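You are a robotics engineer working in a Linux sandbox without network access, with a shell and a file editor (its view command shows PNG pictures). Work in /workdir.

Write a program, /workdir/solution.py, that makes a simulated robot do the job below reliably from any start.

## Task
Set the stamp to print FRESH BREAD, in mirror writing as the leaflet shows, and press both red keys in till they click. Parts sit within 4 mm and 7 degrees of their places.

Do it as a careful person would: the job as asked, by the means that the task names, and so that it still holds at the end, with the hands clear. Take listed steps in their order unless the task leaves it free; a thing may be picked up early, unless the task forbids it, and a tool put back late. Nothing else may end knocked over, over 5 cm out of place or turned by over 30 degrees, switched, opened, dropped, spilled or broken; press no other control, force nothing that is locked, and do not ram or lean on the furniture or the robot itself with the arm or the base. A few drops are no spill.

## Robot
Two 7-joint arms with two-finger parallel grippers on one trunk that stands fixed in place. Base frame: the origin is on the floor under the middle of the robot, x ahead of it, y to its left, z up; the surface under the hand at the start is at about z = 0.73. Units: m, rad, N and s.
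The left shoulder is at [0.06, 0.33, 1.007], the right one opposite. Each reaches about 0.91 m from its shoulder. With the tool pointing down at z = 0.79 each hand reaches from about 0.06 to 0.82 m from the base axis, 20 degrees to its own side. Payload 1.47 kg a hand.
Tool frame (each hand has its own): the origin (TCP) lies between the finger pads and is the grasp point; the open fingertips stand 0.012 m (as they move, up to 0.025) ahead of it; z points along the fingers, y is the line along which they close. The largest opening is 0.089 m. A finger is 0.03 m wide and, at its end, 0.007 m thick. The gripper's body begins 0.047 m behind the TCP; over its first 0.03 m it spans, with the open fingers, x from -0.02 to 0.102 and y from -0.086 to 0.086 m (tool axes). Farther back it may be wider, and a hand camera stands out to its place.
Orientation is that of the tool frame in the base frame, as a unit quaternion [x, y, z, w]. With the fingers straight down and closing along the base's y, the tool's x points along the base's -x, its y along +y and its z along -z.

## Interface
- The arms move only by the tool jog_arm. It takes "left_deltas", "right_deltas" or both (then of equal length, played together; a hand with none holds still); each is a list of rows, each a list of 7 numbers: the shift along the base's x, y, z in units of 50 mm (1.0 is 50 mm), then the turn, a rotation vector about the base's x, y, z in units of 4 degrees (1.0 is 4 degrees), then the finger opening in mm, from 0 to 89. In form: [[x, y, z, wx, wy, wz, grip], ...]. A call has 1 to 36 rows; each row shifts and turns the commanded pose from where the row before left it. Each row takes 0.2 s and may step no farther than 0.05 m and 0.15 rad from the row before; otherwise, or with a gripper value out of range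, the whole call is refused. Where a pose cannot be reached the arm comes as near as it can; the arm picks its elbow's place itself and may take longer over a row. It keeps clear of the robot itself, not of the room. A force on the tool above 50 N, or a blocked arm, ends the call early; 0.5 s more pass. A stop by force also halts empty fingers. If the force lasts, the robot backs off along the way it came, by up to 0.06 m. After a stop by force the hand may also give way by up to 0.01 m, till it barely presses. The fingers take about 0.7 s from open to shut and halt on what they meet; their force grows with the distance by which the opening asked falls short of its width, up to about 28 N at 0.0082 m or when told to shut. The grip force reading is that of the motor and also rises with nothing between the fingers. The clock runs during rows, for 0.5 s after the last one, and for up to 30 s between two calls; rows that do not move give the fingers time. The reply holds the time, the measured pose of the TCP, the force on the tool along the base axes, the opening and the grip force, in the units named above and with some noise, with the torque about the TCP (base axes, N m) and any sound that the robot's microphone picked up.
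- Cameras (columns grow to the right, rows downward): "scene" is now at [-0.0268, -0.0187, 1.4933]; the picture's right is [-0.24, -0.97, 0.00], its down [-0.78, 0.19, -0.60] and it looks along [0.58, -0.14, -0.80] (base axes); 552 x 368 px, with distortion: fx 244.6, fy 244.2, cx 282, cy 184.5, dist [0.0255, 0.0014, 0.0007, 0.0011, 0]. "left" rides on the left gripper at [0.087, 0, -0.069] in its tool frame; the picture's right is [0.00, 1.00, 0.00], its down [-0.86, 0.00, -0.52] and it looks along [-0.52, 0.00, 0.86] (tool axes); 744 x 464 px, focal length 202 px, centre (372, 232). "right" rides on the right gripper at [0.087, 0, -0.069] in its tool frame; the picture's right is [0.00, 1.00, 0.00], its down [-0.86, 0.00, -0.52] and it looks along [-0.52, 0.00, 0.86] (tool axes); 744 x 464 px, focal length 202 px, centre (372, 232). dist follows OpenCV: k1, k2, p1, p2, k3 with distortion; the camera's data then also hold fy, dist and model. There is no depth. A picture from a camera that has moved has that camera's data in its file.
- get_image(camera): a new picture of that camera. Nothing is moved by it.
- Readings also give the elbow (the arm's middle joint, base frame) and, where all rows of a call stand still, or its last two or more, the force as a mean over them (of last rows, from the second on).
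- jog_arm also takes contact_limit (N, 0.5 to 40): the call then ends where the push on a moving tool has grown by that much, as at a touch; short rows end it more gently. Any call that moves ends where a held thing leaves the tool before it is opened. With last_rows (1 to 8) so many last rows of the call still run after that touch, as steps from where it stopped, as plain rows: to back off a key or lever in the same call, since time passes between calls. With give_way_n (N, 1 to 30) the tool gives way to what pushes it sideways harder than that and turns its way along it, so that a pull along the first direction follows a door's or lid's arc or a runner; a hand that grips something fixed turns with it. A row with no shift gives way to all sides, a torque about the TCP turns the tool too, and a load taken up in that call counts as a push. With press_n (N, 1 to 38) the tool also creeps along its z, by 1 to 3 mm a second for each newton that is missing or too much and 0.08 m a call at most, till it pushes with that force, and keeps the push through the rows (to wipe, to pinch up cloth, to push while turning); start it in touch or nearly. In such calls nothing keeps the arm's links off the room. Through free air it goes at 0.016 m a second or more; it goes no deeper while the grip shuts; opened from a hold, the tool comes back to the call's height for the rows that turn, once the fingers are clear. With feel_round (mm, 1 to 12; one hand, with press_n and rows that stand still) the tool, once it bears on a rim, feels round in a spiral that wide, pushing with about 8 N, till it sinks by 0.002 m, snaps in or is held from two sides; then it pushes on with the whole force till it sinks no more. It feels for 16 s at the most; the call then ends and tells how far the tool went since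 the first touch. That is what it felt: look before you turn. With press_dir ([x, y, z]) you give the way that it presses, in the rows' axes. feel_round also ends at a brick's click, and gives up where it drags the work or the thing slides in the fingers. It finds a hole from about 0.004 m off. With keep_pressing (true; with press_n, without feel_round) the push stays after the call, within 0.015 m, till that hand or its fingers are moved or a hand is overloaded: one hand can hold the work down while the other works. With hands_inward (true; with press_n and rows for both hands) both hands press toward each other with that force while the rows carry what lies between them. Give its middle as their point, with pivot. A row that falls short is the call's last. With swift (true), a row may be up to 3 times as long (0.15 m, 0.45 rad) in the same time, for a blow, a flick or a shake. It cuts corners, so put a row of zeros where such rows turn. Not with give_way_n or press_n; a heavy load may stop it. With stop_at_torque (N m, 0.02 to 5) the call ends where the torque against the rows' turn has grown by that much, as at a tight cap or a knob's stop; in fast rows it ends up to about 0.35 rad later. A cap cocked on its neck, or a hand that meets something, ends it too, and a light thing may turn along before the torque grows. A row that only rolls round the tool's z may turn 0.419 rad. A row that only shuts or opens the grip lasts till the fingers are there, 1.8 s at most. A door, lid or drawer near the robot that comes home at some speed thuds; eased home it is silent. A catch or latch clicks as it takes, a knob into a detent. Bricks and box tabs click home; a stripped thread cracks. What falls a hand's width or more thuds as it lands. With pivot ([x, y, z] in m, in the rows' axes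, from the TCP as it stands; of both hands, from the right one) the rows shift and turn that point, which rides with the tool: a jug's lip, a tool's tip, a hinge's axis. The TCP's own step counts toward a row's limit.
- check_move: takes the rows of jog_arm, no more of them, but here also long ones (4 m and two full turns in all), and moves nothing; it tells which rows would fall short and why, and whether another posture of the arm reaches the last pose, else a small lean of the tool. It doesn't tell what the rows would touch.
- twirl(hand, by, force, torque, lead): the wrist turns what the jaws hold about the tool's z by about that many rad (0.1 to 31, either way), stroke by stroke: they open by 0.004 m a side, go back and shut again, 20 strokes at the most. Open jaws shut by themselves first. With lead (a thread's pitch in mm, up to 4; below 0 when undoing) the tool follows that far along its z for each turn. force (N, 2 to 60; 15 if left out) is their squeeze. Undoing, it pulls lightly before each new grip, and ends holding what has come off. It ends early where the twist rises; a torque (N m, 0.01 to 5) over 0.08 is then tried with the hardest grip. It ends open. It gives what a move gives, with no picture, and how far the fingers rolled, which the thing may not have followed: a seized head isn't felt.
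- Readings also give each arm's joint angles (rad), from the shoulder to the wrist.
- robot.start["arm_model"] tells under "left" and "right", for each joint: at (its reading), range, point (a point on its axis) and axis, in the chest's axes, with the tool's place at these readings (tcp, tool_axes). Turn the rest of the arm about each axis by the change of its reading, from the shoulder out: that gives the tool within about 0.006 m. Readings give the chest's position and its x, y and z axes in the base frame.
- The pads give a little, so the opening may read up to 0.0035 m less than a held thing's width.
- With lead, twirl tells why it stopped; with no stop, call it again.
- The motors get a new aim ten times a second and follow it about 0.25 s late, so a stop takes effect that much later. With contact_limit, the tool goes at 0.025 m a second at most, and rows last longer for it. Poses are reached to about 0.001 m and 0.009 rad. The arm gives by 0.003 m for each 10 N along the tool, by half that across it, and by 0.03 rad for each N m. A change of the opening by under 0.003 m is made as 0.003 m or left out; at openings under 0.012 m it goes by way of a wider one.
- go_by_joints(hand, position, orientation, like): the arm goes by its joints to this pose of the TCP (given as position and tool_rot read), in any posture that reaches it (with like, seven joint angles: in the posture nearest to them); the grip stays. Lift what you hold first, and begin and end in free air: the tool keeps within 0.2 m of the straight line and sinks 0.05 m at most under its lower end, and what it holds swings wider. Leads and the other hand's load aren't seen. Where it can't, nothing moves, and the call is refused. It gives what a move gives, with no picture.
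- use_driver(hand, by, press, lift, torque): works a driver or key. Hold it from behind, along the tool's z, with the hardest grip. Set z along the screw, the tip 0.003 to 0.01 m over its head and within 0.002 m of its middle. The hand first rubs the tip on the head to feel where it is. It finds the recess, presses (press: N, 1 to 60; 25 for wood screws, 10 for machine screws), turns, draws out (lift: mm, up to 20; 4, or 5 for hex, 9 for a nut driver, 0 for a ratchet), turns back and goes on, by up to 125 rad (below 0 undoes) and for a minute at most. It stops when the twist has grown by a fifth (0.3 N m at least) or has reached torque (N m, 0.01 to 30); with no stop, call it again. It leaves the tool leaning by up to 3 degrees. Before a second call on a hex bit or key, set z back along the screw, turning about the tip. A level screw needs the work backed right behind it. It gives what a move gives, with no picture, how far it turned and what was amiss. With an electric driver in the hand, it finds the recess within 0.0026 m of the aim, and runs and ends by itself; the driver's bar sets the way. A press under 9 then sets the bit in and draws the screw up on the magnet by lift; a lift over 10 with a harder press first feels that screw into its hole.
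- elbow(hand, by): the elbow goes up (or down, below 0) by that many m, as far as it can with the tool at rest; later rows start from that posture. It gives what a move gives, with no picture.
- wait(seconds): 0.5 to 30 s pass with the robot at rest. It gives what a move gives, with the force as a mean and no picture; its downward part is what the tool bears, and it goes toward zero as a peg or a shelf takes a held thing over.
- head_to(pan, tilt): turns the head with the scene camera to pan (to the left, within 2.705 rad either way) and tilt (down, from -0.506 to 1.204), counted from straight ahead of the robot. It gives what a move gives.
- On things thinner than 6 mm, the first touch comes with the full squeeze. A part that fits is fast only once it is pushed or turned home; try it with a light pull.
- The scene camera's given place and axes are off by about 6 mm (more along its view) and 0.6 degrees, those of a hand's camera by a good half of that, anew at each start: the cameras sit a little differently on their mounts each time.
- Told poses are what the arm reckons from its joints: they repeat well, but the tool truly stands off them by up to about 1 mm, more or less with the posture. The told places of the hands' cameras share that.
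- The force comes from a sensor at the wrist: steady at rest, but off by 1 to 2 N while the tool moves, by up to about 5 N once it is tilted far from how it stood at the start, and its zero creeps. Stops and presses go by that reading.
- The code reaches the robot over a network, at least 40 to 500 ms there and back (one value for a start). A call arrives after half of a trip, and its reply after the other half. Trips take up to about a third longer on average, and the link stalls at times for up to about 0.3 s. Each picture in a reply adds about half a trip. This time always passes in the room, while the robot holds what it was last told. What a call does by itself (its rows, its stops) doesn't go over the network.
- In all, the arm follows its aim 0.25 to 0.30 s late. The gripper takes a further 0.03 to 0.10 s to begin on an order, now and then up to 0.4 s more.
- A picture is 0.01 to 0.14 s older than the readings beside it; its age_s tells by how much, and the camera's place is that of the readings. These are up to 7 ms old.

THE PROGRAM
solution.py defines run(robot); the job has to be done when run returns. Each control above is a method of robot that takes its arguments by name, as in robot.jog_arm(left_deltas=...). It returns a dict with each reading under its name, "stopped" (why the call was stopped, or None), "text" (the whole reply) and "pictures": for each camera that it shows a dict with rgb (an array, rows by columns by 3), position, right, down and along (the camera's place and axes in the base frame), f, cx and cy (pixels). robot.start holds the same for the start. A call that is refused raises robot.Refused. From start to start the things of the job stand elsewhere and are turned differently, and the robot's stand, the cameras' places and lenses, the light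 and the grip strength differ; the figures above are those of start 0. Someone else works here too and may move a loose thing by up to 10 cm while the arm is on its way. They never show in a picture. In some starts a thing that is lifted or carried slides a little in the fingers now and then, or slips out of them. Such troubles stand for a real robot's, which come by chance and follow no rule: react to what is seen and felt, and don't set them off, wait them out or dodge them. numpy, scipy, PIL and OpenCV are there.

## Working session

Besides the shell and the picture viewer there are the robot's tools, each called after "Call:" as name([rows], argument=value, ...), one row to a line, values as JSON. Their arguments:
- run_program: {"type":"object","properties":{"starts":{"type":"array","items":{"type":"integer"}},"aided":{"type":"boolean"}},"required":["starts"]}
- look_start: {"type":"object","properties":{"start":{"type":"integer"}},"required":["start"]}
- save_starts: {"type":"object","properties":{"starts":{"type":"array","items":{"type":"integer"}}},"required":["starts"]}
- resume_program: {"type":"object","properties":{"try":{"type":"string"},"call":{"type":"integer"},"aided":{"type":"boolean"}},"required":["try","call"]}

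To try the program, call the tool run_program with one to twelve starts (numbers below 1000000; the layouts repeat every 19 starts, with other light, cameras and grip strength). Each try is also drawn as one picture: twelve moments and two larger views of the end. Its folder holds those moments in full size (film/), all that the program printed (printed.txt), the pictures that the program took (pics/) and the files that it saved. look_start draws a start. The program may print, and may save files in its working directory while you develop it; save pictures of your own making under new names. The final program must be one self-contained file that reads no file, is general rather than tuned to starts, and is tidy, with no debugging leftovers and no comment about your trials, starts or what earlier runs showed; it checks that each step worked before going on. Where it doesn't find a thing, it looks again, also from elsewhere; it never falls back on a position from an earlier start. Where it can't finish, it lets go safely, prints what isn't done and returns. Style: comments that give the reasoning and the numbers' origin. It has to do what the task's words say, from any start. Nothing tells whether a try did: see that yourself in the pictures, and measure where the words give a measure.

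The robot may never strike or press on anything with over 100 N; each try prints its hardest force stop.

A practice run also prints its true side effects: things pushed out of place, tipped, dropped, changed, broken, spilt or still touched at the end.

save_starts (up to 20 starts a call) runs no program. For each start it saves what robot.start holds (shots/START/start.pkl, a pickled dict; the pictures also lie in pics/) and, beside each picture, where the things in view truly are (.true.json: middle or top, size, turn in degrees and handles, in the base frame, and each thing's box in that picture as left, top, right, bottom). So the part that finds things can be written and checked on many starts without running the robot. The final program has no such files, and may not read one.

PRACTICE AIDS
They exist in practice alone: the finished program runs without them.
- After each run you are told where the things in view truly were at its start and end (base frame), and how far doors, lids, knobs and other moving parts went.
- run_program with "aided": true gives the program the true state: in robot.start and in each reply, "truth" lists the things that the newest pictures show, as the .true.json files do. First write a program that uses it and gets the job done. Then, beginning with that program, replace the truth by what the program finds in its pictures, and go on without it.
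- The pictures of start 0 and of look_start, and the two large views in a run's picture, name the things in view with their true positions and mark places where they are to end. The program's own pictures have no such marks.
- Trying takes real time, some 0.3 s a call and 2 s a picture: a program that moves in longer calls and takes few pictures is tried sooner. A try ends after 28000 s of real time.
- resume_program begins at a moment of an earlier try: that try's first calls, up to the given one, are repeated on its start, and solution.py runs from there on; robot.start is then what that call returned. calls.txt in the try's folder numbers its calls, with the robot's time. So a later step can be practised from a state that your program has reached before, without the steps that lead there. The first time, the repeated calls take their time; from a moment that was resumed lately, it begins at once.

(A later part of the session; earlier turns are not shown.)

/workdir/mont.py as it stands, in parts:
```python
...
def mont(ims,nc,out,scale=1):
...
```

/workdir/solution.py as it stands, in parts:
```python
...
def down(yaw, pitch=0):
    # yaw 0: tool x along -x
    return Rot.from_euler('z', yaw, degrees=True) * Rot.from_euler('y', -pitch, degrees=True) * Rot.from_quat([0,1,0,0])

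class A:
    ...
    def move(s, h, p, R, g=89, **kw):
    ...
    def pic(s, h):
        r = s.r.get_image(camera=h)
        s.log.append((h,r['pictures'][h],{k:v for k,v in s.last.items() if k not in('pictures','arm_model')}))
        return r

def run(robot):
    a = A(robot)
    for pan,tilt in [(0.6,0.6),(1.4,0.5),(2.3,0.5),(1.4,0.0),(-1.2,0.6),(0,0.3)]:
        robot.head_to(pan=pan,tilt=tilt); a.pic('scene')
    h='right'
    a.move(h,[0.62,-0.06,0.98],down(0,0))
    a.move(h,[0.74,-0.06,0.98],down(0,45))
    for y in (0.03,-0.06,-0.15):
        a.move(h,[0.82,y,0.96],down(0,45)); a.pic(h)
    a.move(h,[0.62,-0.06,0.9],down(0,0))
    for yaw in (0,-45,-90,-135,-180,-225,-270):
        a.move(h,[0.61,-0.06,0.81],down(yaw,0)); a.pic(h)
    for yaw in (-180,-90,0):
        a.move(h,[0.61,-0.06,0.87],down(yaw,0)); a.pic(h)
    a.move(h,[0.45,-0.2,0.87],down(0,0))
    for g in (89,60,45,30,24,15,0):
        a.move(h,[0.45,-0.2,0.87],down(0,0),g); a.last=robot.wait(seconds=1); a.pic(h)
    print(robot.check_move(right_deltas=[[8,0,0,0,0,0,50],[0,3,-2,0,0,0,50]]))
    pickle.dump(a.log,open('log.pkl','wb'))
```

View /workdir/v/a.png

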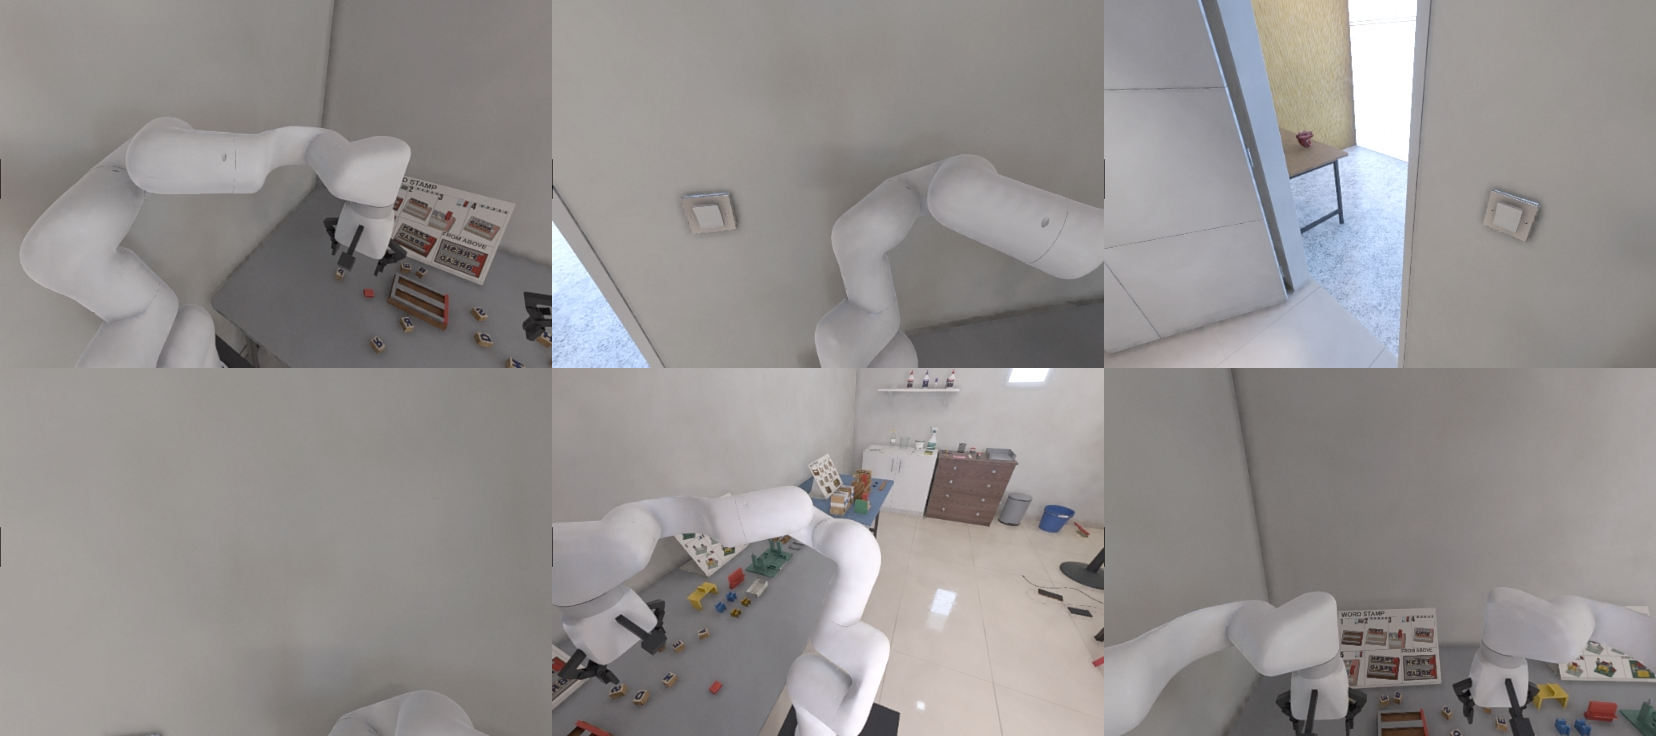

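View /workdir/v/b.png

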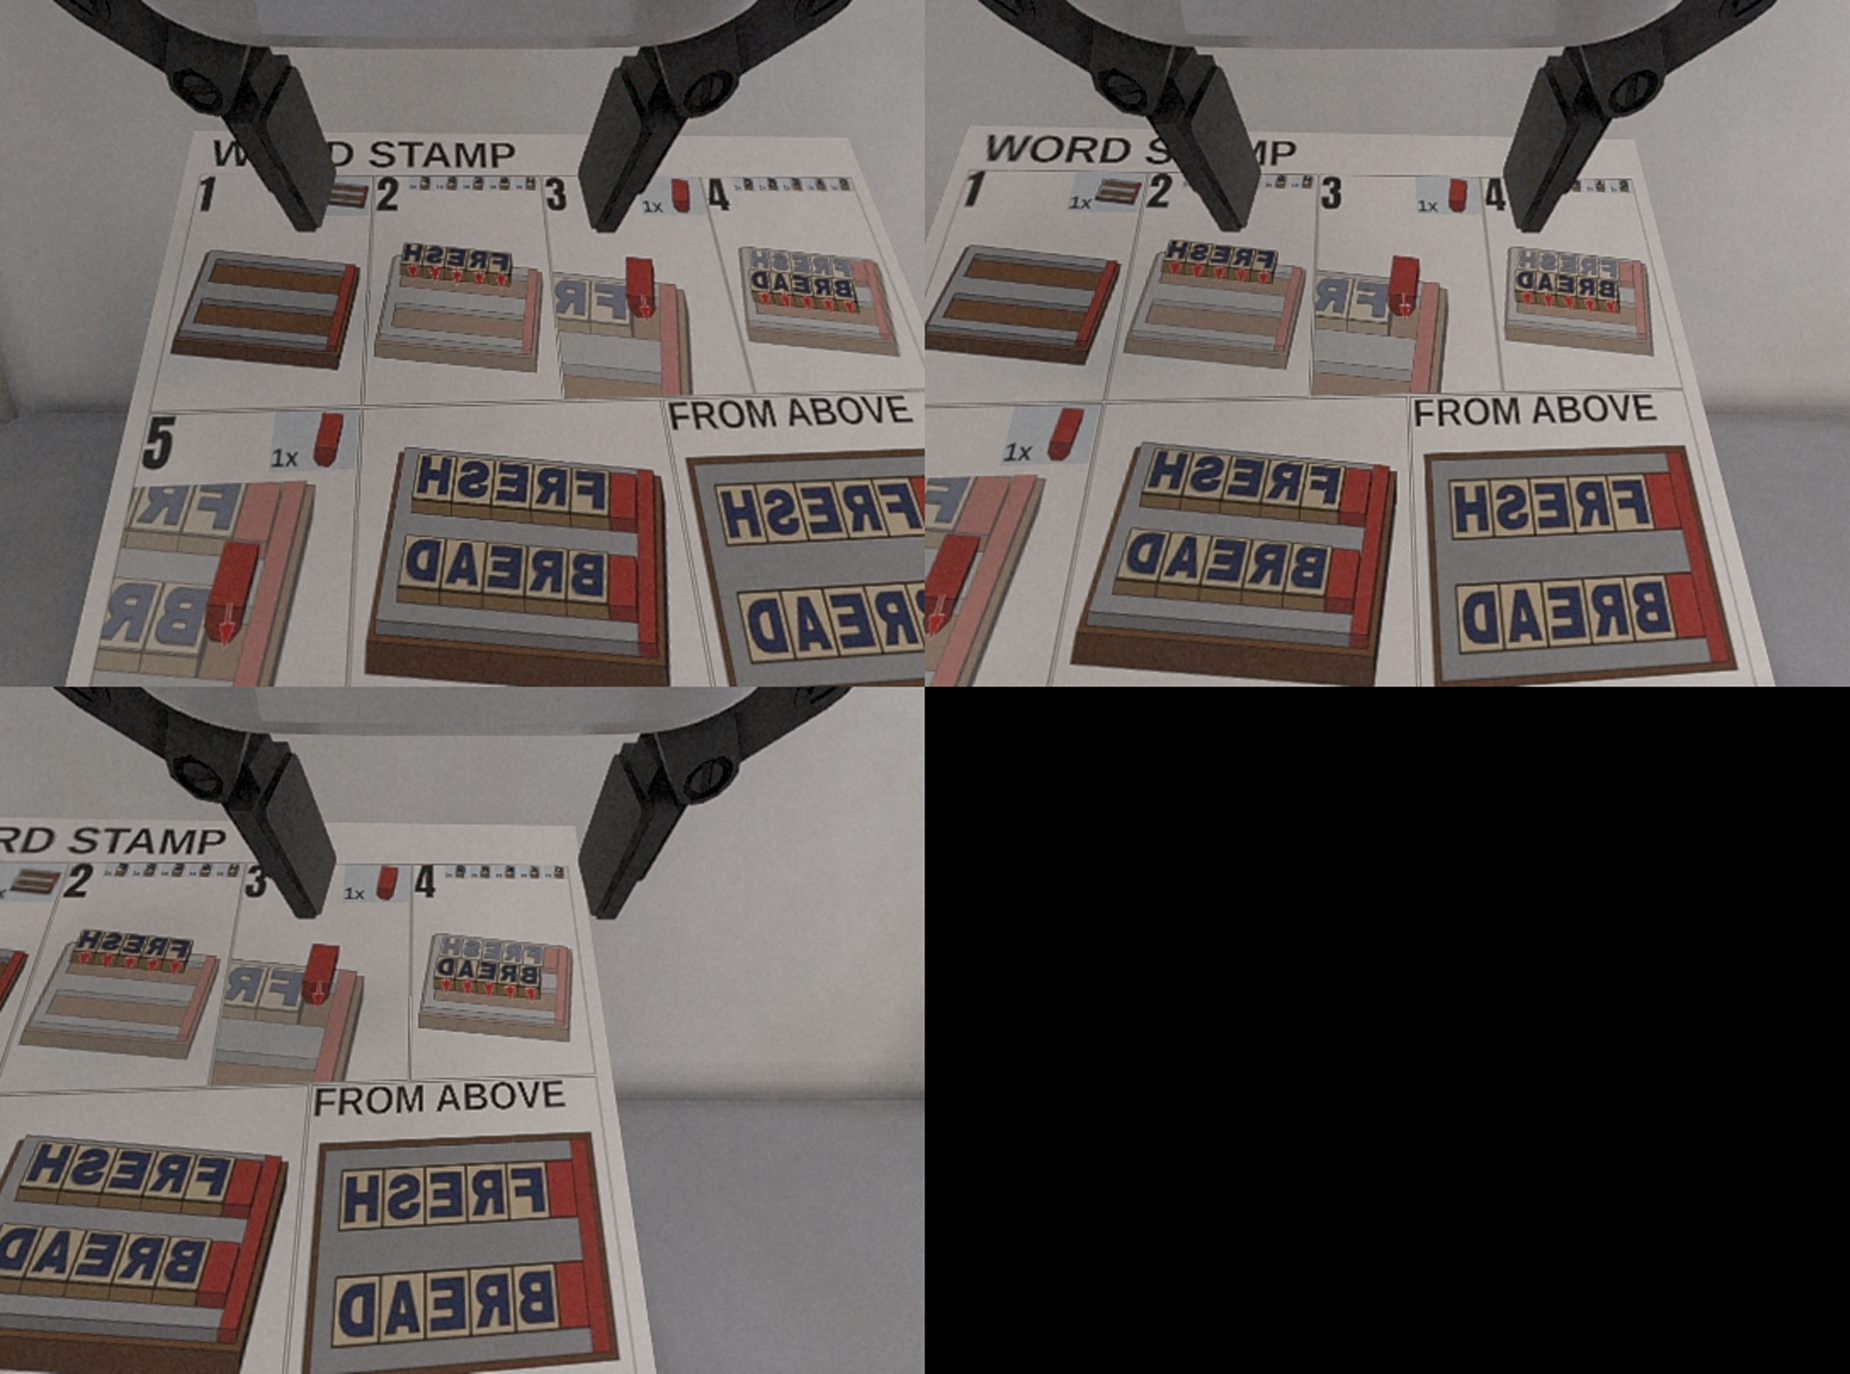

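View /workdir/v/c.png

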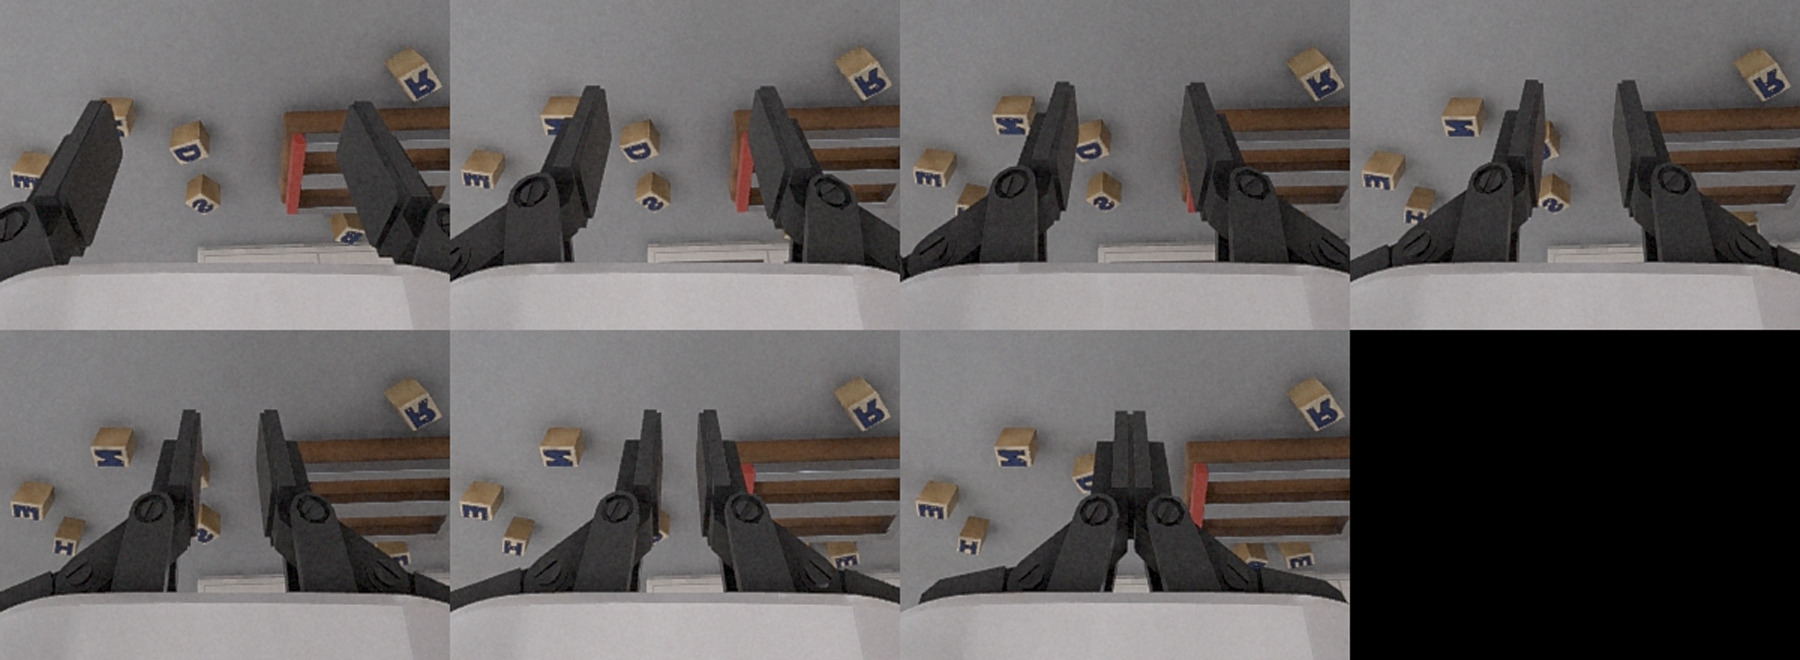

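```bash
cd /workdir; cat > cam.py <<'EOF'
import numpy as np, cv2
def camR(p): return np.array([p['right'],p['down'],p['along']],float)
def proj(p,X):
    c=(np.asarray(X)-p['position'])@camR(p).T
    return np.stack([p['f']*c[...,0]/c[...,2]+p['cx'],p['f']*c[...,1]/c[...,2]+p['cy']],-1)
def ray(p,uv):
    uv=np.asarray(uv,float)
    d=np.stack([(uv[...,0]-p['cx'])/p['f'],(uv[...,1]-p['cy'])/p['f'],np.ones(uv.shape[:-1])],-1)@camR(p)
    return d
def onplane(p,uv,z):
    d=ray(p,uv); return p['position']+d*((z-p['position'][2])/d[...,2])[...,None]
def ortho(p,c,yaw,z,w,h,res):
    u=(np.arange(int(w/res))+.5)*res-w/2; v=h/2-(np.arange(int(h/res))+.5)*res
    U,V=np.meshgrid(u,v); a=np.radians(yaw)
    X=np.stack([c[0]+U*np.cos(a)-V*np.sin(a),c[1]+U*np.sin(a)+V*np.cos(a),U*0+z],-1)
    uv=(proj(p,X)-0.5).astype('float32')
    return cv2.remap(p['rgb'],uv[...,0],uv[...,1],cv2.INTER_CUBIC)
EOF
python3 -c "
import pickle;from mont import *;from cam import *
L=pickle.load(open('runs/003_start0/log.pkl','rb'))
mont([gam(l[1]['rgb'],.6)[20:340,132:612] for l in L[9:15]],2,'v/a.png',1.7)
mont([gam(ortho(l[1],[.609,-.062],-87,0.762,0.2,0.15,0.0004),.6) for l in L[9:18]],3,'v/b.png')
print(L[9][1]['position'],camR(L[9][1]),L[9][2])
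"
```

```text
[ 0.523  -0.0605  0.8794] [[-0.000e+00  1.000e+00 -4.000e-04]
 [ 8.557e-01  2.000e-04  5.176e-01]
 [ 5.176e-01 -3.000e-04 -8.557e-01]] {'stopped': None, 'text': "time: 29.0\nleft_position: [0.3738, 0.117, 1.0692]\nleft_tool_rot: [-0.001, 1.0, 0.0, 0.0]\nleft_force: [-0.1, -0.4, 0.3]\nleft_mean force: [-0.13, -0.27, 0.29]\nleft_moment: [0.06, -0.01, 0.0]\nleft_opening: 0.0888\nleft_finger_force: 0.1\nleft_joint angles: [1.061, -0.37, -0.382, 2.086, -0.136, 1.401, -2.416]\nleft_elbow: [0.048, 0.3922, 1.2982]\nright_position: [0.6102, -0.0604, 0.8095]\nright_tool_rot: [-0.001, 1.0, -0.001, 0.001]\nright_force: [0.1, 0.1, 0.1]\nright_mean force: [0.37, 0.22, -0.47]\nright_moment: [-0.03, 0.01, 0.01]\nright_opening: 0.0888\nright_finger_force: 0.2\nright_joint angles: [0.578, 0.658, -0.15, 1.587, 0.115, 0.904, -2.756]\nright_elbow: [0.2488, -0.2161, 1.2071]\nright joints allow a turn about the tool's z of: [6.283, -0.873]\nchest position: [-0.0, -0.0, 1.0071]\nchest axes: [[1.0, 0.0, 0.0], [0.0, 1.0, 0.0], [0.0, 0.0, 1.0]]\nhead pan, tilt: [-0.002, 0.302]", 'time': 29.0, 'left_position': [0.3738, 0.117, 1.0692], 'left_tool_rot': [-0.001, 1.0, 0.0, 0.0], 'left_force': [-0.1, -0.4, 0.3], 'left_mean force': [-0.13, -0.27, 0.29], 'left_moment': [0.06, -0.01, 0.0], 'left_opening': 0.0888, 'left_finger_force': 0.1, 'left_joint angles': [1.061, -0.37, -0.382, 2.086, -0.136, 1.401, -2.416], 'left_elbow': [0.048, 0.3922, 1.2982], 'right_position': [0.6102, -0.0604, 0.8095], 'right_tool_rot': [-0.001, 1.0, -0.001, 0.001], 'right_force': [0.1, 0.1, 0.1], 'right_mean force': [0.37, 0.22, -0.47], 'right_moment': [-0.03, 0.01, 0.01], 'right_opening': 0.0888, 'right_finger_force': 0.2, 'right_joint angles': [0.578, 0.658, -0.15, 1.587, 0.115, 0.904, -2.756], 'right_elbow': [0.2488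, -0.2161, 1.2071], "right joints allow a turn about the tool's z of": [6.283, -0.873], 'chest position': [-0.0, -0.0, 1.0071], 'chest axes': [[1.0, 0.0, 0.0], [0.0, 1.0, 0.0], [0.0, 0.0, 1.0]], 'head pan, tilt': [-0.002, 0.302]}
```

View /workdir/v/a.png

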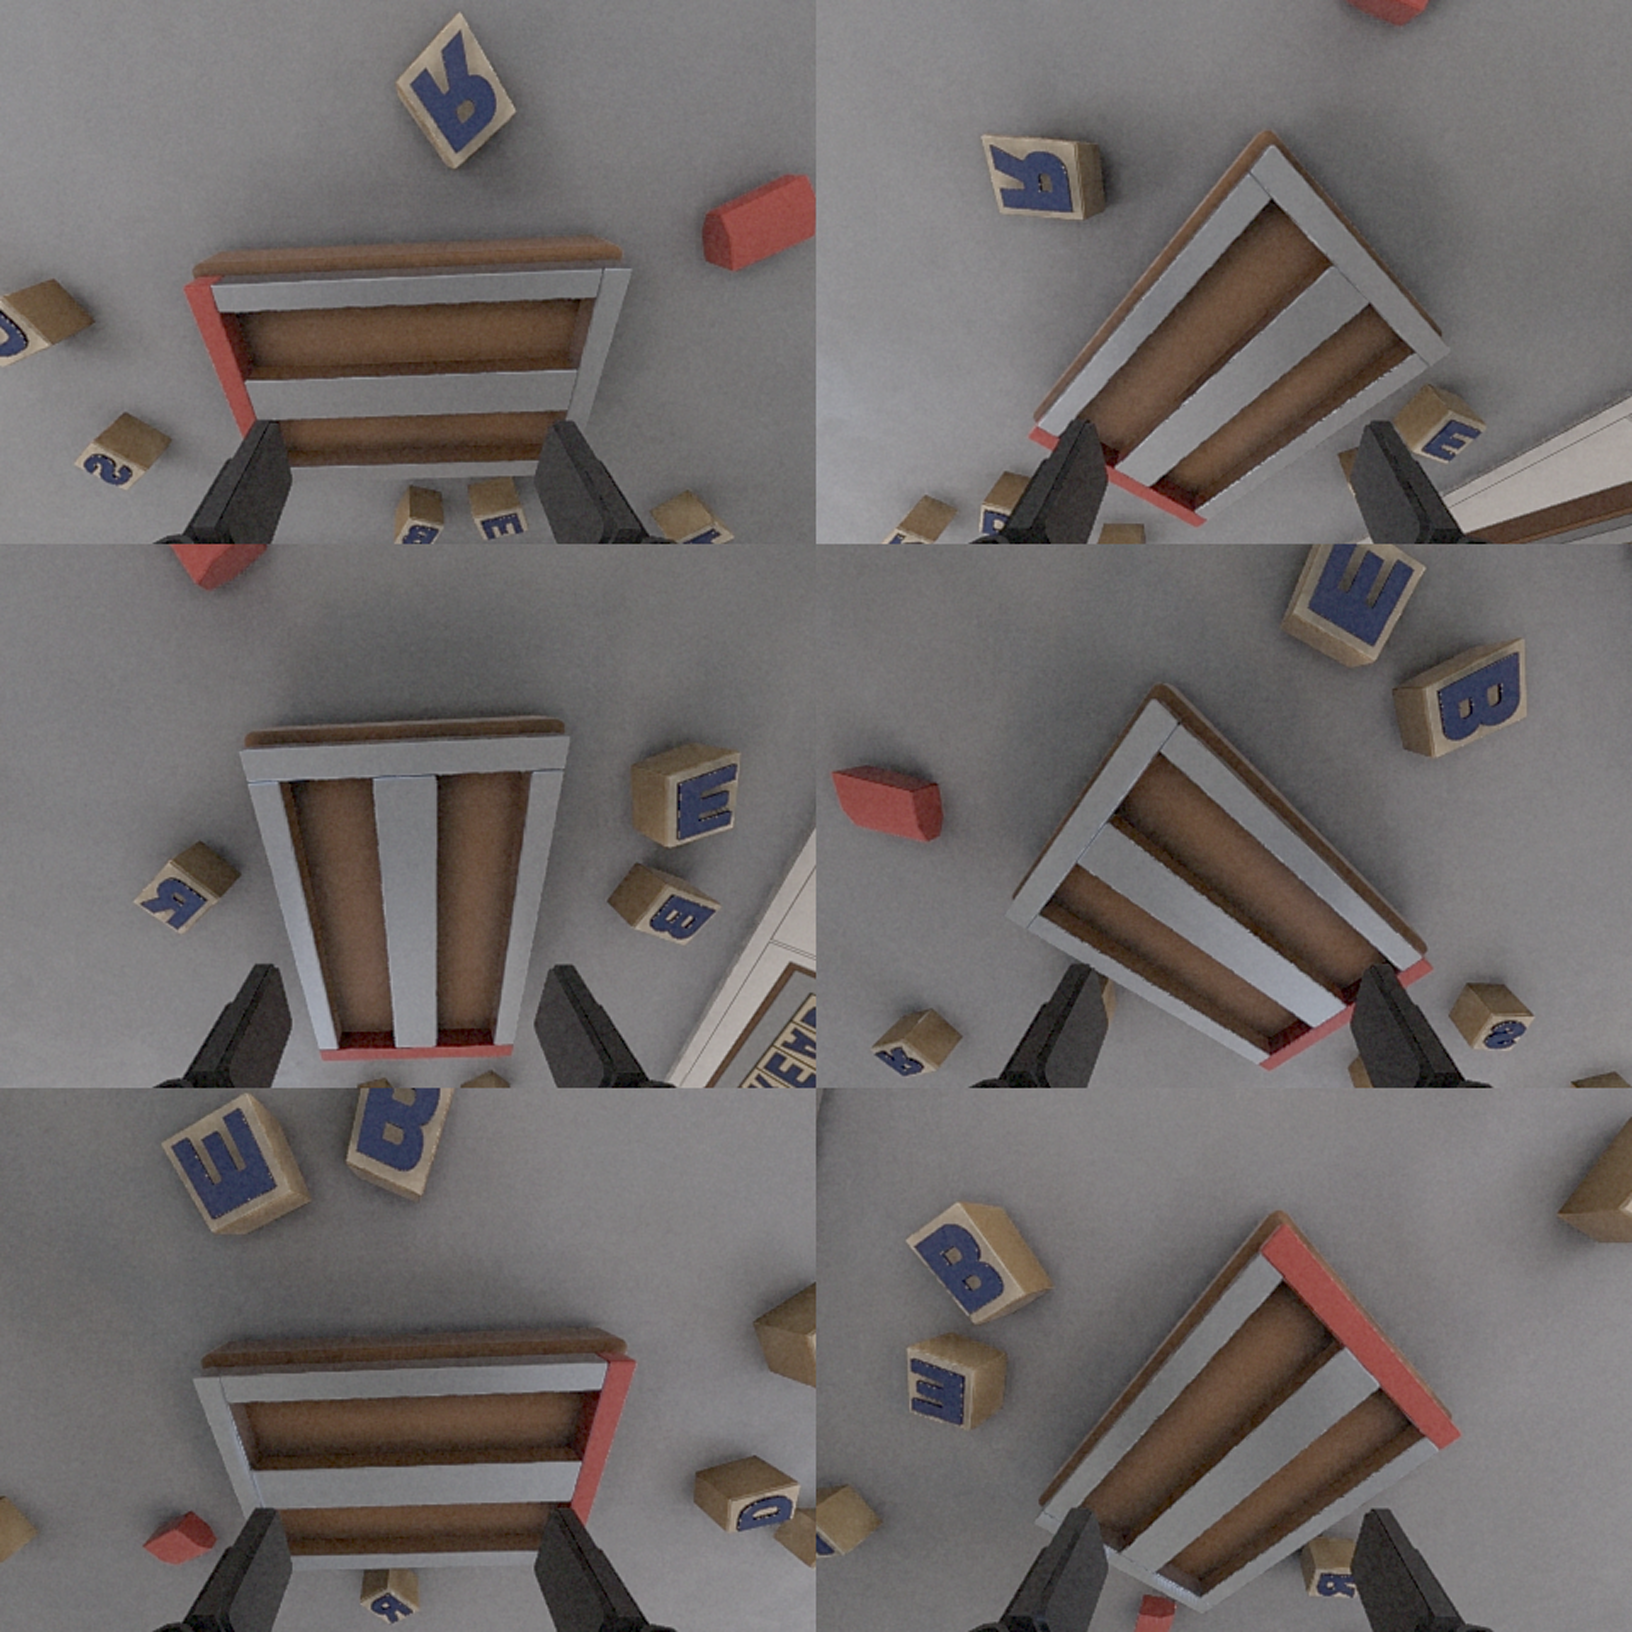

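View /workdir/v/b.png

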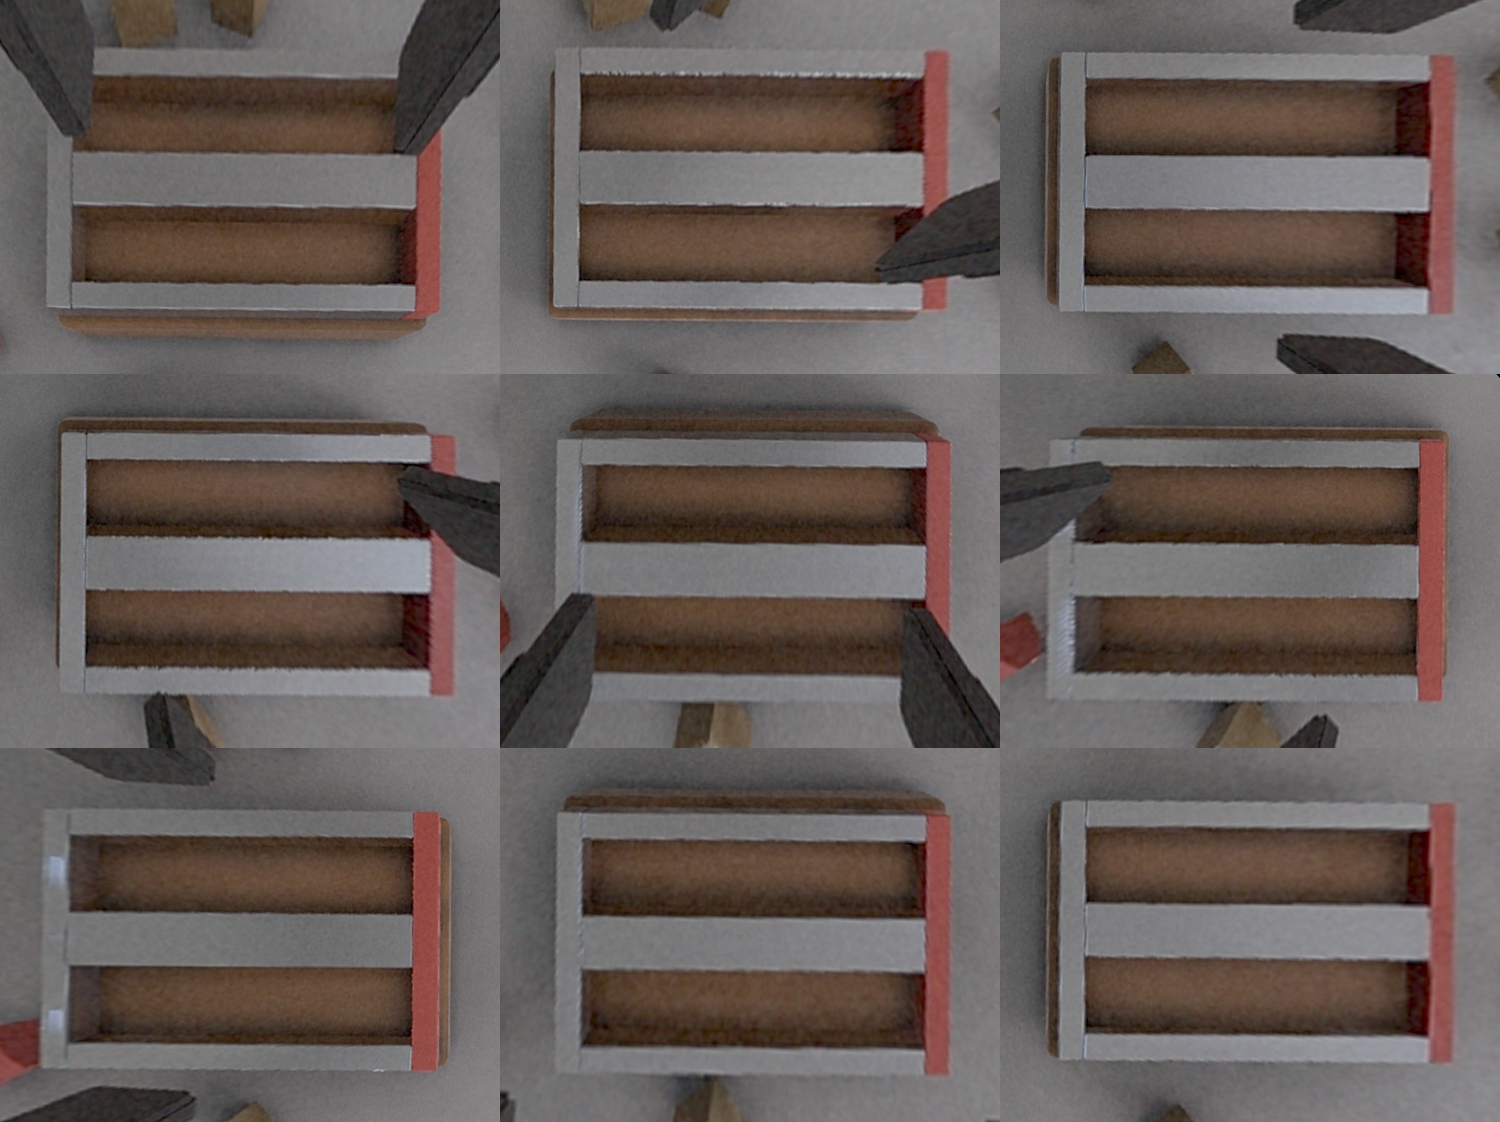

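```bash
cd /workdir; cat > fit0.py <<'EOF'
import pickle,numpy as np,cv2
from scipy.optimize import least_squares
from scipy.spatial.transform import Rotation as Rot
from scipy.ndimage import map_coordinates,gaussian_filter
from cam import *;from mont import *
np.set_printoptions(precision=4,suppress=True,linewidth=160)
L=pickle.load(open('runs/003_start0/log.pkl','rb'))[9:19]
P=[l[1] for l in L]
def corrected(p,he):
    R=camR(p); q=dict(p); q['position']=p['position']+he[:3]@R
    R2=Rot.from_rotvec(he[3:6]).as_matrix().T@R
    q['right'],q['down'],q['along']=R2; q['f']=p['f']*(1+he[6]); q['cx']=p['cx']+he[7]; q['cy']=p['cy']+he[7]
    return q
names='yi yo xg xr xro yr zr zg'.split()
d0=np.array([.0105,.042,-.069,.069,.079,.052,.764,.762])
def edges(d):
    yi,yo,xg,xr,xro,yr,zr,zg=d; E=[]
    for s in (1,-1):
        E.append(((-.06,s*yi,zg),(.06,s*yi,zg),(0,-s,0),'B'))
        E.append(((-.06,s*yo,zg),(.06,s*yo,zg),(0,s,0),'B'))
        E.append(((xg,s*.014,zg),(xg,s*.038,zg),(-1,0,0),'B'))
        E.append(((xr,s*.014,zr),(xr,s*.038,zr),(1,0,0),'R'))
        E.append(((.072,s*yr,zr),(.077,s*yr,zr),(0,-s,0),'C'))
    E.append(((xro,-.045,zr),(xro,.045,zr),(-1,0,0),'C'))
    X=[];N=[];C=[];I=[]
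    for k,(a,b,n,c) in enumerate(E):
        m=[30,30,8,8,3][k%5] if k<10 else 24
        for t in np.linspace(0,1,m): X.append(np.array(a)*(1-t)+np.array(b)*t);N.append(n);C.append(c);I.append(k)
    return np.array(X),np.array(N,float),np.array(C),np.array(I)
def world(X,pose,vec=False):
    R=Rot.from_euler('z',pose[2]).as_matrix(); return X@R.T+(0 if vec else np.array([pose[0],pose[1],0]))
x=np.r_[.609,-.062,np.radians(-87),np.zeros(8),d0,np.zeros(30)]
for it,rng in enumerate([6,4,3,2,2,2]):
    obs=[]
    X,N,C,I=edges(x[11:19])
    for k,p in enumerate(P):
        q=corrected(p,x[3:11]); f=p['rgb'].astype(float)
        ch={'B':f[...,2],'R':f[...,0],'C':f[...,0]-f[...,2]}
        uv=proj(q,world(X,x)); un=proj(q,world(X+N*1e-3,x))-uv; ut=proj(q,world(X+np.cross(N,[0,0,1])*1e-3,x))-uv
        n=np.stack([ut[:,1],-ut[:,0]],1); n/=np.linalg.norm(n,axis=1)[:,None]; n*=np.sign((n*un).sum(1))[:,None]
        s=np.arange(-rng-1,rng+1.01,.25); pts=uv[:,None]+s[None,:,None]*n[:,None]-0.5
        prof=np.zeros(pts.shape[:2])
        for c in ch:
            g=gaussian_filter(ch[c],.7); prof[C==c]=map_coordinates(g,[pts[C==c][...,1],pts[C==c][...,0]],order=3,mode='nearest')
        g=np.gradient(prof,axis=1)*4; j=g[:,4:-4].argmax(1)+4; a=np.arange(len(j))
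        off=s[j]+.25*np.clip(.5*(g[a,j-1]-g[a,j+1])/(g[a,j-1]-2*g[a,j]+g[a,j+1]-1e-9),-1,1)
        ok=(g[a,j]>5)&(np.abs(off)<rng-.1)&~((uv[:,1]>262)&(np.abs(uv[:,0]-372)>68))
        obs.append((ok,uv+off[:,None]*n,n))
    def res(x):
        X=edges(x[11:19])[0]; r=[]
        for k,(p,(ok,m,n)) in enumerate(zip(P,obs)):
            q=corrected(p,x[3:11]); q['position']=q['position']+x[19+3*k:22+3*k]
            r.append(((proj(q,world(X,x))-m)*n).sum(1)[ok]/.3)
        r.append(x[3:11]/np.r_[[.003]*3,[.006]*3,1e-5,1e-5]); r.append(x[19:]/.00005); r.append([(x[13]+x[14])/1e-5,(x[17]-.768)/1e-4])
        return np.concatenate(r)
    s=least_squares(res,x,loss='soft_l1',x_scale=np.r_[[1e-3]*len(x)]); x=s.x
    print(it,x[:2],np.degrees(x[2]),x[3:6]*1e3,np.degrees(x[6:9]),x[9:11],dict(zip(names,np.round(x[11:19]*1e3,2))),np.median(np.abs(s.fun))*.3)
print(x[19:].reshape(-1,3)*1e3)
X=edges(x[11:19])[0]
for k,(p,(ok,m,n)) in enumerate(zip(P,obs)):
    q=corrected(p,x[3:11]); r=((proj(q,world(X,x))-m)*n).sum(1)
    print(k,np.round([np.median(r[ok&(I==e)]) if (ok&(I==e)).any() else 9 for e in range(11)],2))
np.save('he0.npy',x)
EOF
python3 fit0.py
```

```text
0 [ 0.6089 -0.0618] -87.5654904117927 [-1.5017  1.284  -6.6609] [ 0.1766 -0.1365  0.0621] [-0.  0.] {'yi': np.float64(10.52), 'yo': np.float64(41.37), 'xg': np.float64(-68.92), 'xr': np.float64(68.92), 'xro': np.float64(78.66), 'yr': np.float64(51.89), 'zr': np.float64(768.0), 'zg': np.float64(768.75)} 0.15065177987120135
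1 [ 0.6089 -0.0617] -87.55140577832768 [-1.7962  0.7411 -6.6408] [ 0.077  -0.0464  0.0598] [-0.  0.] {'yi': np.float64(10.56), 'yo': np.float64(41.5), 'xg': np.float64(-68.89), 'xr': np.float64(68.89), 'xro': np.float64(78.71), 'yr': np.float64(51.9), 'zr': np.float64(768.0), 'zg': np.float64(768.27)} 0.14621653470287935
2 [ 0.6089 -0.0617] -87.56681683631366 [-1.7448  0.7211 -6.6615] [ 0.0765 -0.0617  0.0714] [-0.  0.] {'yi': np.float64(10.57), 'yo': np.float64(41.51), 'xg': np.float64(-68.91), 'xr': np.float64(68.91), 'xro': np.float64(78.69), 'yr': np.float64(51.9), 'zr': np.float64(768.0), 'zg': np.float64(768.24)} 0.14303192446634932
3 [ 0.6089 -0.0617] -87.55539023085848 [-1.7571  0.7145 -6.6553] [ 0.0747 -0.0583  0.0641] [-0.  0.] {'yi': np.float64(10.57), 'yo': np.float64(41.51), 'xg': np.float64(-68.91), 'xr': np.float64(68.91), 'xro': np.float64(78.7), 'yr': np.float64(51.89), 'zr': np.float64(768.0), 'zg': np.float64(768.23)} 0.14266313930594665
4 [ 0.6089 -0.0617] -87.55530410780645 [-1.757   0.7145 -6.655 ] [ 0.0747 -0.0583  0.064 ] [-0.  0.] {'yi': np.float64(10.57), 'yo': np.float64(41.51), 'xg': np.float64(-68.91), 'xr': np.float64(68.91), 'xro': np.float64(78.7), 'yr': np.float64(51.89), 'zr': np.float64(768.0), 'zg': np.float64(768.23)} 0.14239285141046934
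5 [ 0.6089 -0.0617] -87.55530441242382 [-1.757   0.7145 -6.655 ] [ 0.0747 -0.0583  0.064 ] [-0.  0.] {'yi': np.float64(10.57), 'yo': np.float64(41.51), 'xg': np.float64(-68.91), 'xr': np.float64(68.91), 'xro': np.float64(78.7), 'yr': np.float64(51.89), 'zr': np.float64(768.0), 'zg': np.float64(768.23)} 0.1423945149717214
[[ 0.129  -0.0415  0.1169]
 [-0.174   0.0659  0.3126]
 [-0.0431 -0.0337 -0.0143]
 [-0.0033  0.0305 -0.0269]
 [ 0.0479 -0.0189 -0.0598]
 [-0.0657  0.0145  0.0423]
 [-0.0164  0.0738 -0.1418]
 [ 0.033  -0.0392  0.0235]
 [ 0.0432  0.0121 -0.0124]
 [-0.0022 -0.0283 -0.0141]]
0 [-0.26  0.46  9.    9.    9.    0.29 -0.13 -0.2  -0.25  0.82 -0.3 ]
1 [ 0.08  0.44  0.23  0.06 -0.06 -0.1   0.38  0.24  9.    9.   -0.27]
2 [ 0.18 -0.04 -0.12 -0.29 -0.28 -0.01  0.03 -0.09 -0.14 -0.1  -0.02]
3 [ 0.02  0.01  0.02  9.    9.   -0.03 -0.05  0.15 -0.22  0.07  0.03]
4 [-0.22  0.01  0.07 -0.16  0.2   0.08 -0.34  9.    9.    9.   -0.18]
5 [ 0.12 -0.1   0.12 -0.07  0.19 -0.19 -0.01  0.32  0.64  0.02  0.08]
6 [ 0.17 -0.01 -0.12  0.76  0.13 -0.06 -0.23 -0.    0.8  -0.22  0.61]
7 [-0.19 -0.02  0.02  0.02 -0.1  -0.07 -0.06  0.02 -0.15  0.08 -0.26]
8 [ 0.02 -0.02  0.07 -0.12 -0.15  0.2  -0.11  0.09 -0.25 -0.05 -0.11]
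9 [ 0.07  0.19 -0.23 -0.07  0.08 -0.06  0.12 -0.13 -0.13  0.23 -0.08]
```

```bash
cd /workdir; python3 - <<'EOF'
s=open('solution.py').read()
head=s[:s.index('def run(robot)')]
open('head.py','w').write(head)
open('solution.py','w').write(head+'''
def touch(a,h,p,R,g,depth=0.03,lim=3):
    a.move(h,p,R,g)
    r=a.r.jog_arm(**{h+'_deltas':[[0,0,-0.001/0.05,0,0,0,g]]*int(depth*1000)},contact_limit=lim); a.last=r
    w=a.r.wait(seconds=0.5)
    print('TOUCH',g,r['stopped'],r[h+'_position'],r[h+'_force'],w[h+'_position'],w.get(h+'_mean force'),w[h+'_tool_rot'],r['time'])
    a.last=w
    a.move(h,p,R,g)
def run(robot):
    a = A(robot); h='right'
    for g in (89,60,45,36,30,24,0):
        touch(a,h,[0.46,-0.17,0.765],down(0),g)
    yaw=-87.555; c=np.array([.6089,-.0617,0]); R=Rot.from_euler('z',yaw,degrees=True)
    a.move(h,[0.46,-0.17,0.83],down(0),0)
    for x,y,z,yy in [(0,0,.80,0),(0,.026,.785,0),(0,-.026,.785,0),(.08,0,.80,-90),(-.08,0,.80,-90)]:
        a.move(h,c+R.apply([x,y,.82]),down(yaw+yy),0)
        touch(a,h,c+R.apply([x,y,z]),down(yaw+yy),0)
        a.move(h,c+R.apply([x,y,.82]),down(yaw+yy),0)
    a.move(h,[0.555,-0.302,0.82],down(-90),0)
    touch(a,h,[0.555,-0.302,0.795],down(-90),0)
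    a.move(h,[0.555,-0.302,0.82],down(-90),0)
    a.move(h,[0.407,-0.333,0.82],down(-90),0)
    touch(a,h,[0.407,-0.333,0.785],down(-90),0)
    a.move(h,[0.407,-0.333,0.82],down(-90),89)
    for yaw in (-5,-95,-185,-275):
        a.move(h,[0.407,-0.333,0.82],down(yaw),89)
        Rz=Rot.from_euler('z',yaw,degrees=True)
        a.move(h,np.array([0.407,-0.333,0.77])+Rz.apply([0.02,0,0]),down(yaw),89); a.pic(h)
        a.move(h,np.array([0.407,-0.333,0.765])+Rz.apply([0.0,0,0]),down(yaw,15),89); a.pic(h)
        a.move(h,[0.407,-0.333,0.82],down(yaw),89)
    pickle.dump(a.log,open('log.pkl','wb'))
''')
EOF
```

```text
(no output)
```

Call:
run_program(starts=[0])

```text
start 0: the program ran to its end; ended at 163 s after 95 calls; force stops 0; side effects: none; picture: runs/004_start0/film.png
truly, at the start (base frame, m): word stamp middle [0.609, -0.062, 0.749], turned -87.0 degrees; letter h block middle [0.692, -0.378, 0.744], turned 71.0 degrees; letter s block middle [0.668, -0.225, 0.744], turned 133.0 degrees; letter e block middle [0.63, -0.398, 0.744], turned 166.0 degrees; letter r block middle [0.506, -0.048, 0.744], turned -49.0 degrees; letter f block middle [0.735, 0.129, 0.744], turned -127.0 degrees; letter d block middle [0.587, -0.235, 0.744], turned -158.0 degrees; letter a block middle [0.589, -0.471, 0.744], turned -41.0 degrees; letter e block middle [0.718, -0.004, 0.744], turned -158.0 degrees; letter r block middle [0.4, 0.009, 0.744], turned 153.0 degrees; letter b block middle [0.73, -0.055, 0.744], turned 71.0 degrees; red lock key middle [0.407, -0.333, 0.738], turned 175.0 degrees; red lock key middle [0.544, 0.076, 0.738], turned -150.0 degrees; letter n block middle [0.555, -0.302, 0.744], turned -1.0 degrees; letter p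 block middle [0.555, 0.184, 0.744], turned -84.0 degrees
truly, at the end (base frame, m): word stamp middle [0.609, -0.062, 0.749], turned -87.0 degrees; letter h block middle [0.692, -0.378, 0.744], turned 71.0 degrees; letter s block middle [0.668, -0.225, 0.744], turned 133.0 degrees; letter e block middle [0.63, -0.398, 0.744], turned 166.0 degrees; letter r block middle [0.506, -0.048, 0.744], turned -49.0 degrees; letter f block middle [0.735, 0.129, 0.744], turned -127.0 degrees; letter d block middle [0.587, -0.235, 0.744], turned -158.0 degrees; letter a block middle [0.589, -0.471, 0.744], turned -41.0 degrees; letter e block middle [0.718, -0.004, 0.744], turned -158.0 degrees; letter r block middle [0.4, 0.009, 0.744], turned 153.0 degrees; letter b block middle [0.73, -0.055, 0.744], turned 71.0 degrees; red lock key middle [0.408, -0.333, 0.738], turned 175.0 degrees; red lock key middle [0.544, 0.076, 0.738], turned -150.0 degrees; letter n block middle [0.555, -0.302, 0.744], turned -1.0 degrees; brass bearing middle [0.545, -0.595, 0.742], turned -85.0 degrees; blue bearing middle [0.62, -0.595, 0.747], turned -94.0 degrees
ged by as much as was asked; the commanded pose now lies on the row's line, as far along as the tool got [0.4067, -0.3334, 0.7703] [0.1, 0.3, -0.2] [0.4067, -0.3334, 0.7703] [0.09, 0.21, -0.17] [0.706, 0.708, 0.002, 0.001] 123.8
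right [ 0.407 -0.333  0.785] [0.4075, -0.3325, 0.7845] None 126.4 [1.499, -1.026, -1.569, 2.573, -1.248, 1.119, -0.712] 0.0
right [ 0.407 -0.333  0.82 ] [0.4064, -0.3334, 0.8208] None 127.7 [1.429, -1.014, -1.429, 2.573, -1.145, 1.182, -0.756] 0.0888
right [ 0.407 -0.333  0.82 ] [0.4074, -0.3334, 0.8196] None 131.2 [1.471, -1.229, -1.424, 2.555, -1.258, 1.361, -2.178] 0.0888
right [ 0.4269 -0.3347  0.77  ] [0.4266, -0.3346, 0.7699] None 132.7 [1.576, -1.237, -1.607, 2.499, -1.398, 1.286, -2.15] 0.0888
right [ 0.407 -0.333  0.765] [0.4069, -0.3336, 0.7648] None 134.7 [1.361, -1.229, -1.628, 2.751, -1.738, 1.114, -2.007] 0.0888
right [ 0.407 -0.333  0.82 ] [0.4076, -0.3331, 0.8204] None 136.4 [1.468, -1.196, -1.424, 2.557, -1.243, 1.335, -2.185] 0.0888
right [ 0.407 -0.333  0.82 ] [0.4075, -0.3331, 0.82] None 140.2 [1.431, -0.979, -1.435, 2.571, -1.126, 1.152, -0.677] 0.0888
right [ 0.4053 -0.3529  0.77  ] [0.4048, -0.3522, 0.7701] None 141.7 [1.457, -0.995, -1.627, 2.585, -1.281, 1.056, -0.677] 0.0888
right [ 0.407 -0.333  0.765] [0.4065, -0.3336, 0.7652] None 143.6 [1.751, -0.833, -1.665, 2.543, -1.3, 1.166, -0.429] 0.0888
right [ 0.407 -0.333  0.82 ] [0.4074, -0.3332, 0.8194] None 145.6 [1.436, -0.991, -1.44, 2.566, -1.122, 1.162, -0.681] 0.0888
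right [ 0.407 -0.333  0.82 ] [0.4076, -0.3328, 0.8204] None 149.2 [1.372, -0.7, -1.419, 2.594, -0.92, 0.929, 0.756] 0.0888
right [ 0.3871 -0.3313  0.77  ] [0.387, -0.3311, 0.7701] None 150.7 [1.463, -0.641, -1.616, 2.677, -1.068, 0.752, 0.841] 0.0888
right [ 0.407 -0.333  0.765] [0.4076, -0.3327, 0.7644] None 152.7 [1.785, -0.744, -1.824, 2.4, -0.834, 1.04, 0.693] 0.0888
right [ 0.407 -0.333  0.82 ] [0.4065, -0.3338, 0.8204] None 154.4 [1.36, -0.679, -1.408, 2.601, -0.902, 0.915, 0.745] 0.0888
right [ 0.407 -0.333  0.82 ] [0.4062, -0.3321, 0.82] None 158.2 [1.182, -0.367, -1.241, 2.644, -0.557, 0.703, 2.063] 0.0888
right [ 0.4087 -0.3131  0.77  ] [0.4093, -0.3131, 0.7701] None 159.7 [1.784, -0.194, -1.812, 2.672, -0.424, 0.456, 2.011] 0.0888
right [ 0.407 -0.333  0.765] [0.4072, -0.3323, 0.7652] None 161.4 [1.545, -0.431, -1.801, 2.681, -0.398, 0.431, 1.758] 0.0888
right [ 0.407 -0.333  0.82 ] [0.4067, -0.3342, 0.8201] None 163.2 [1.114, -0.319, -1.178, 2.651, -0.473, 0.674, 1.995] 0.0888
```

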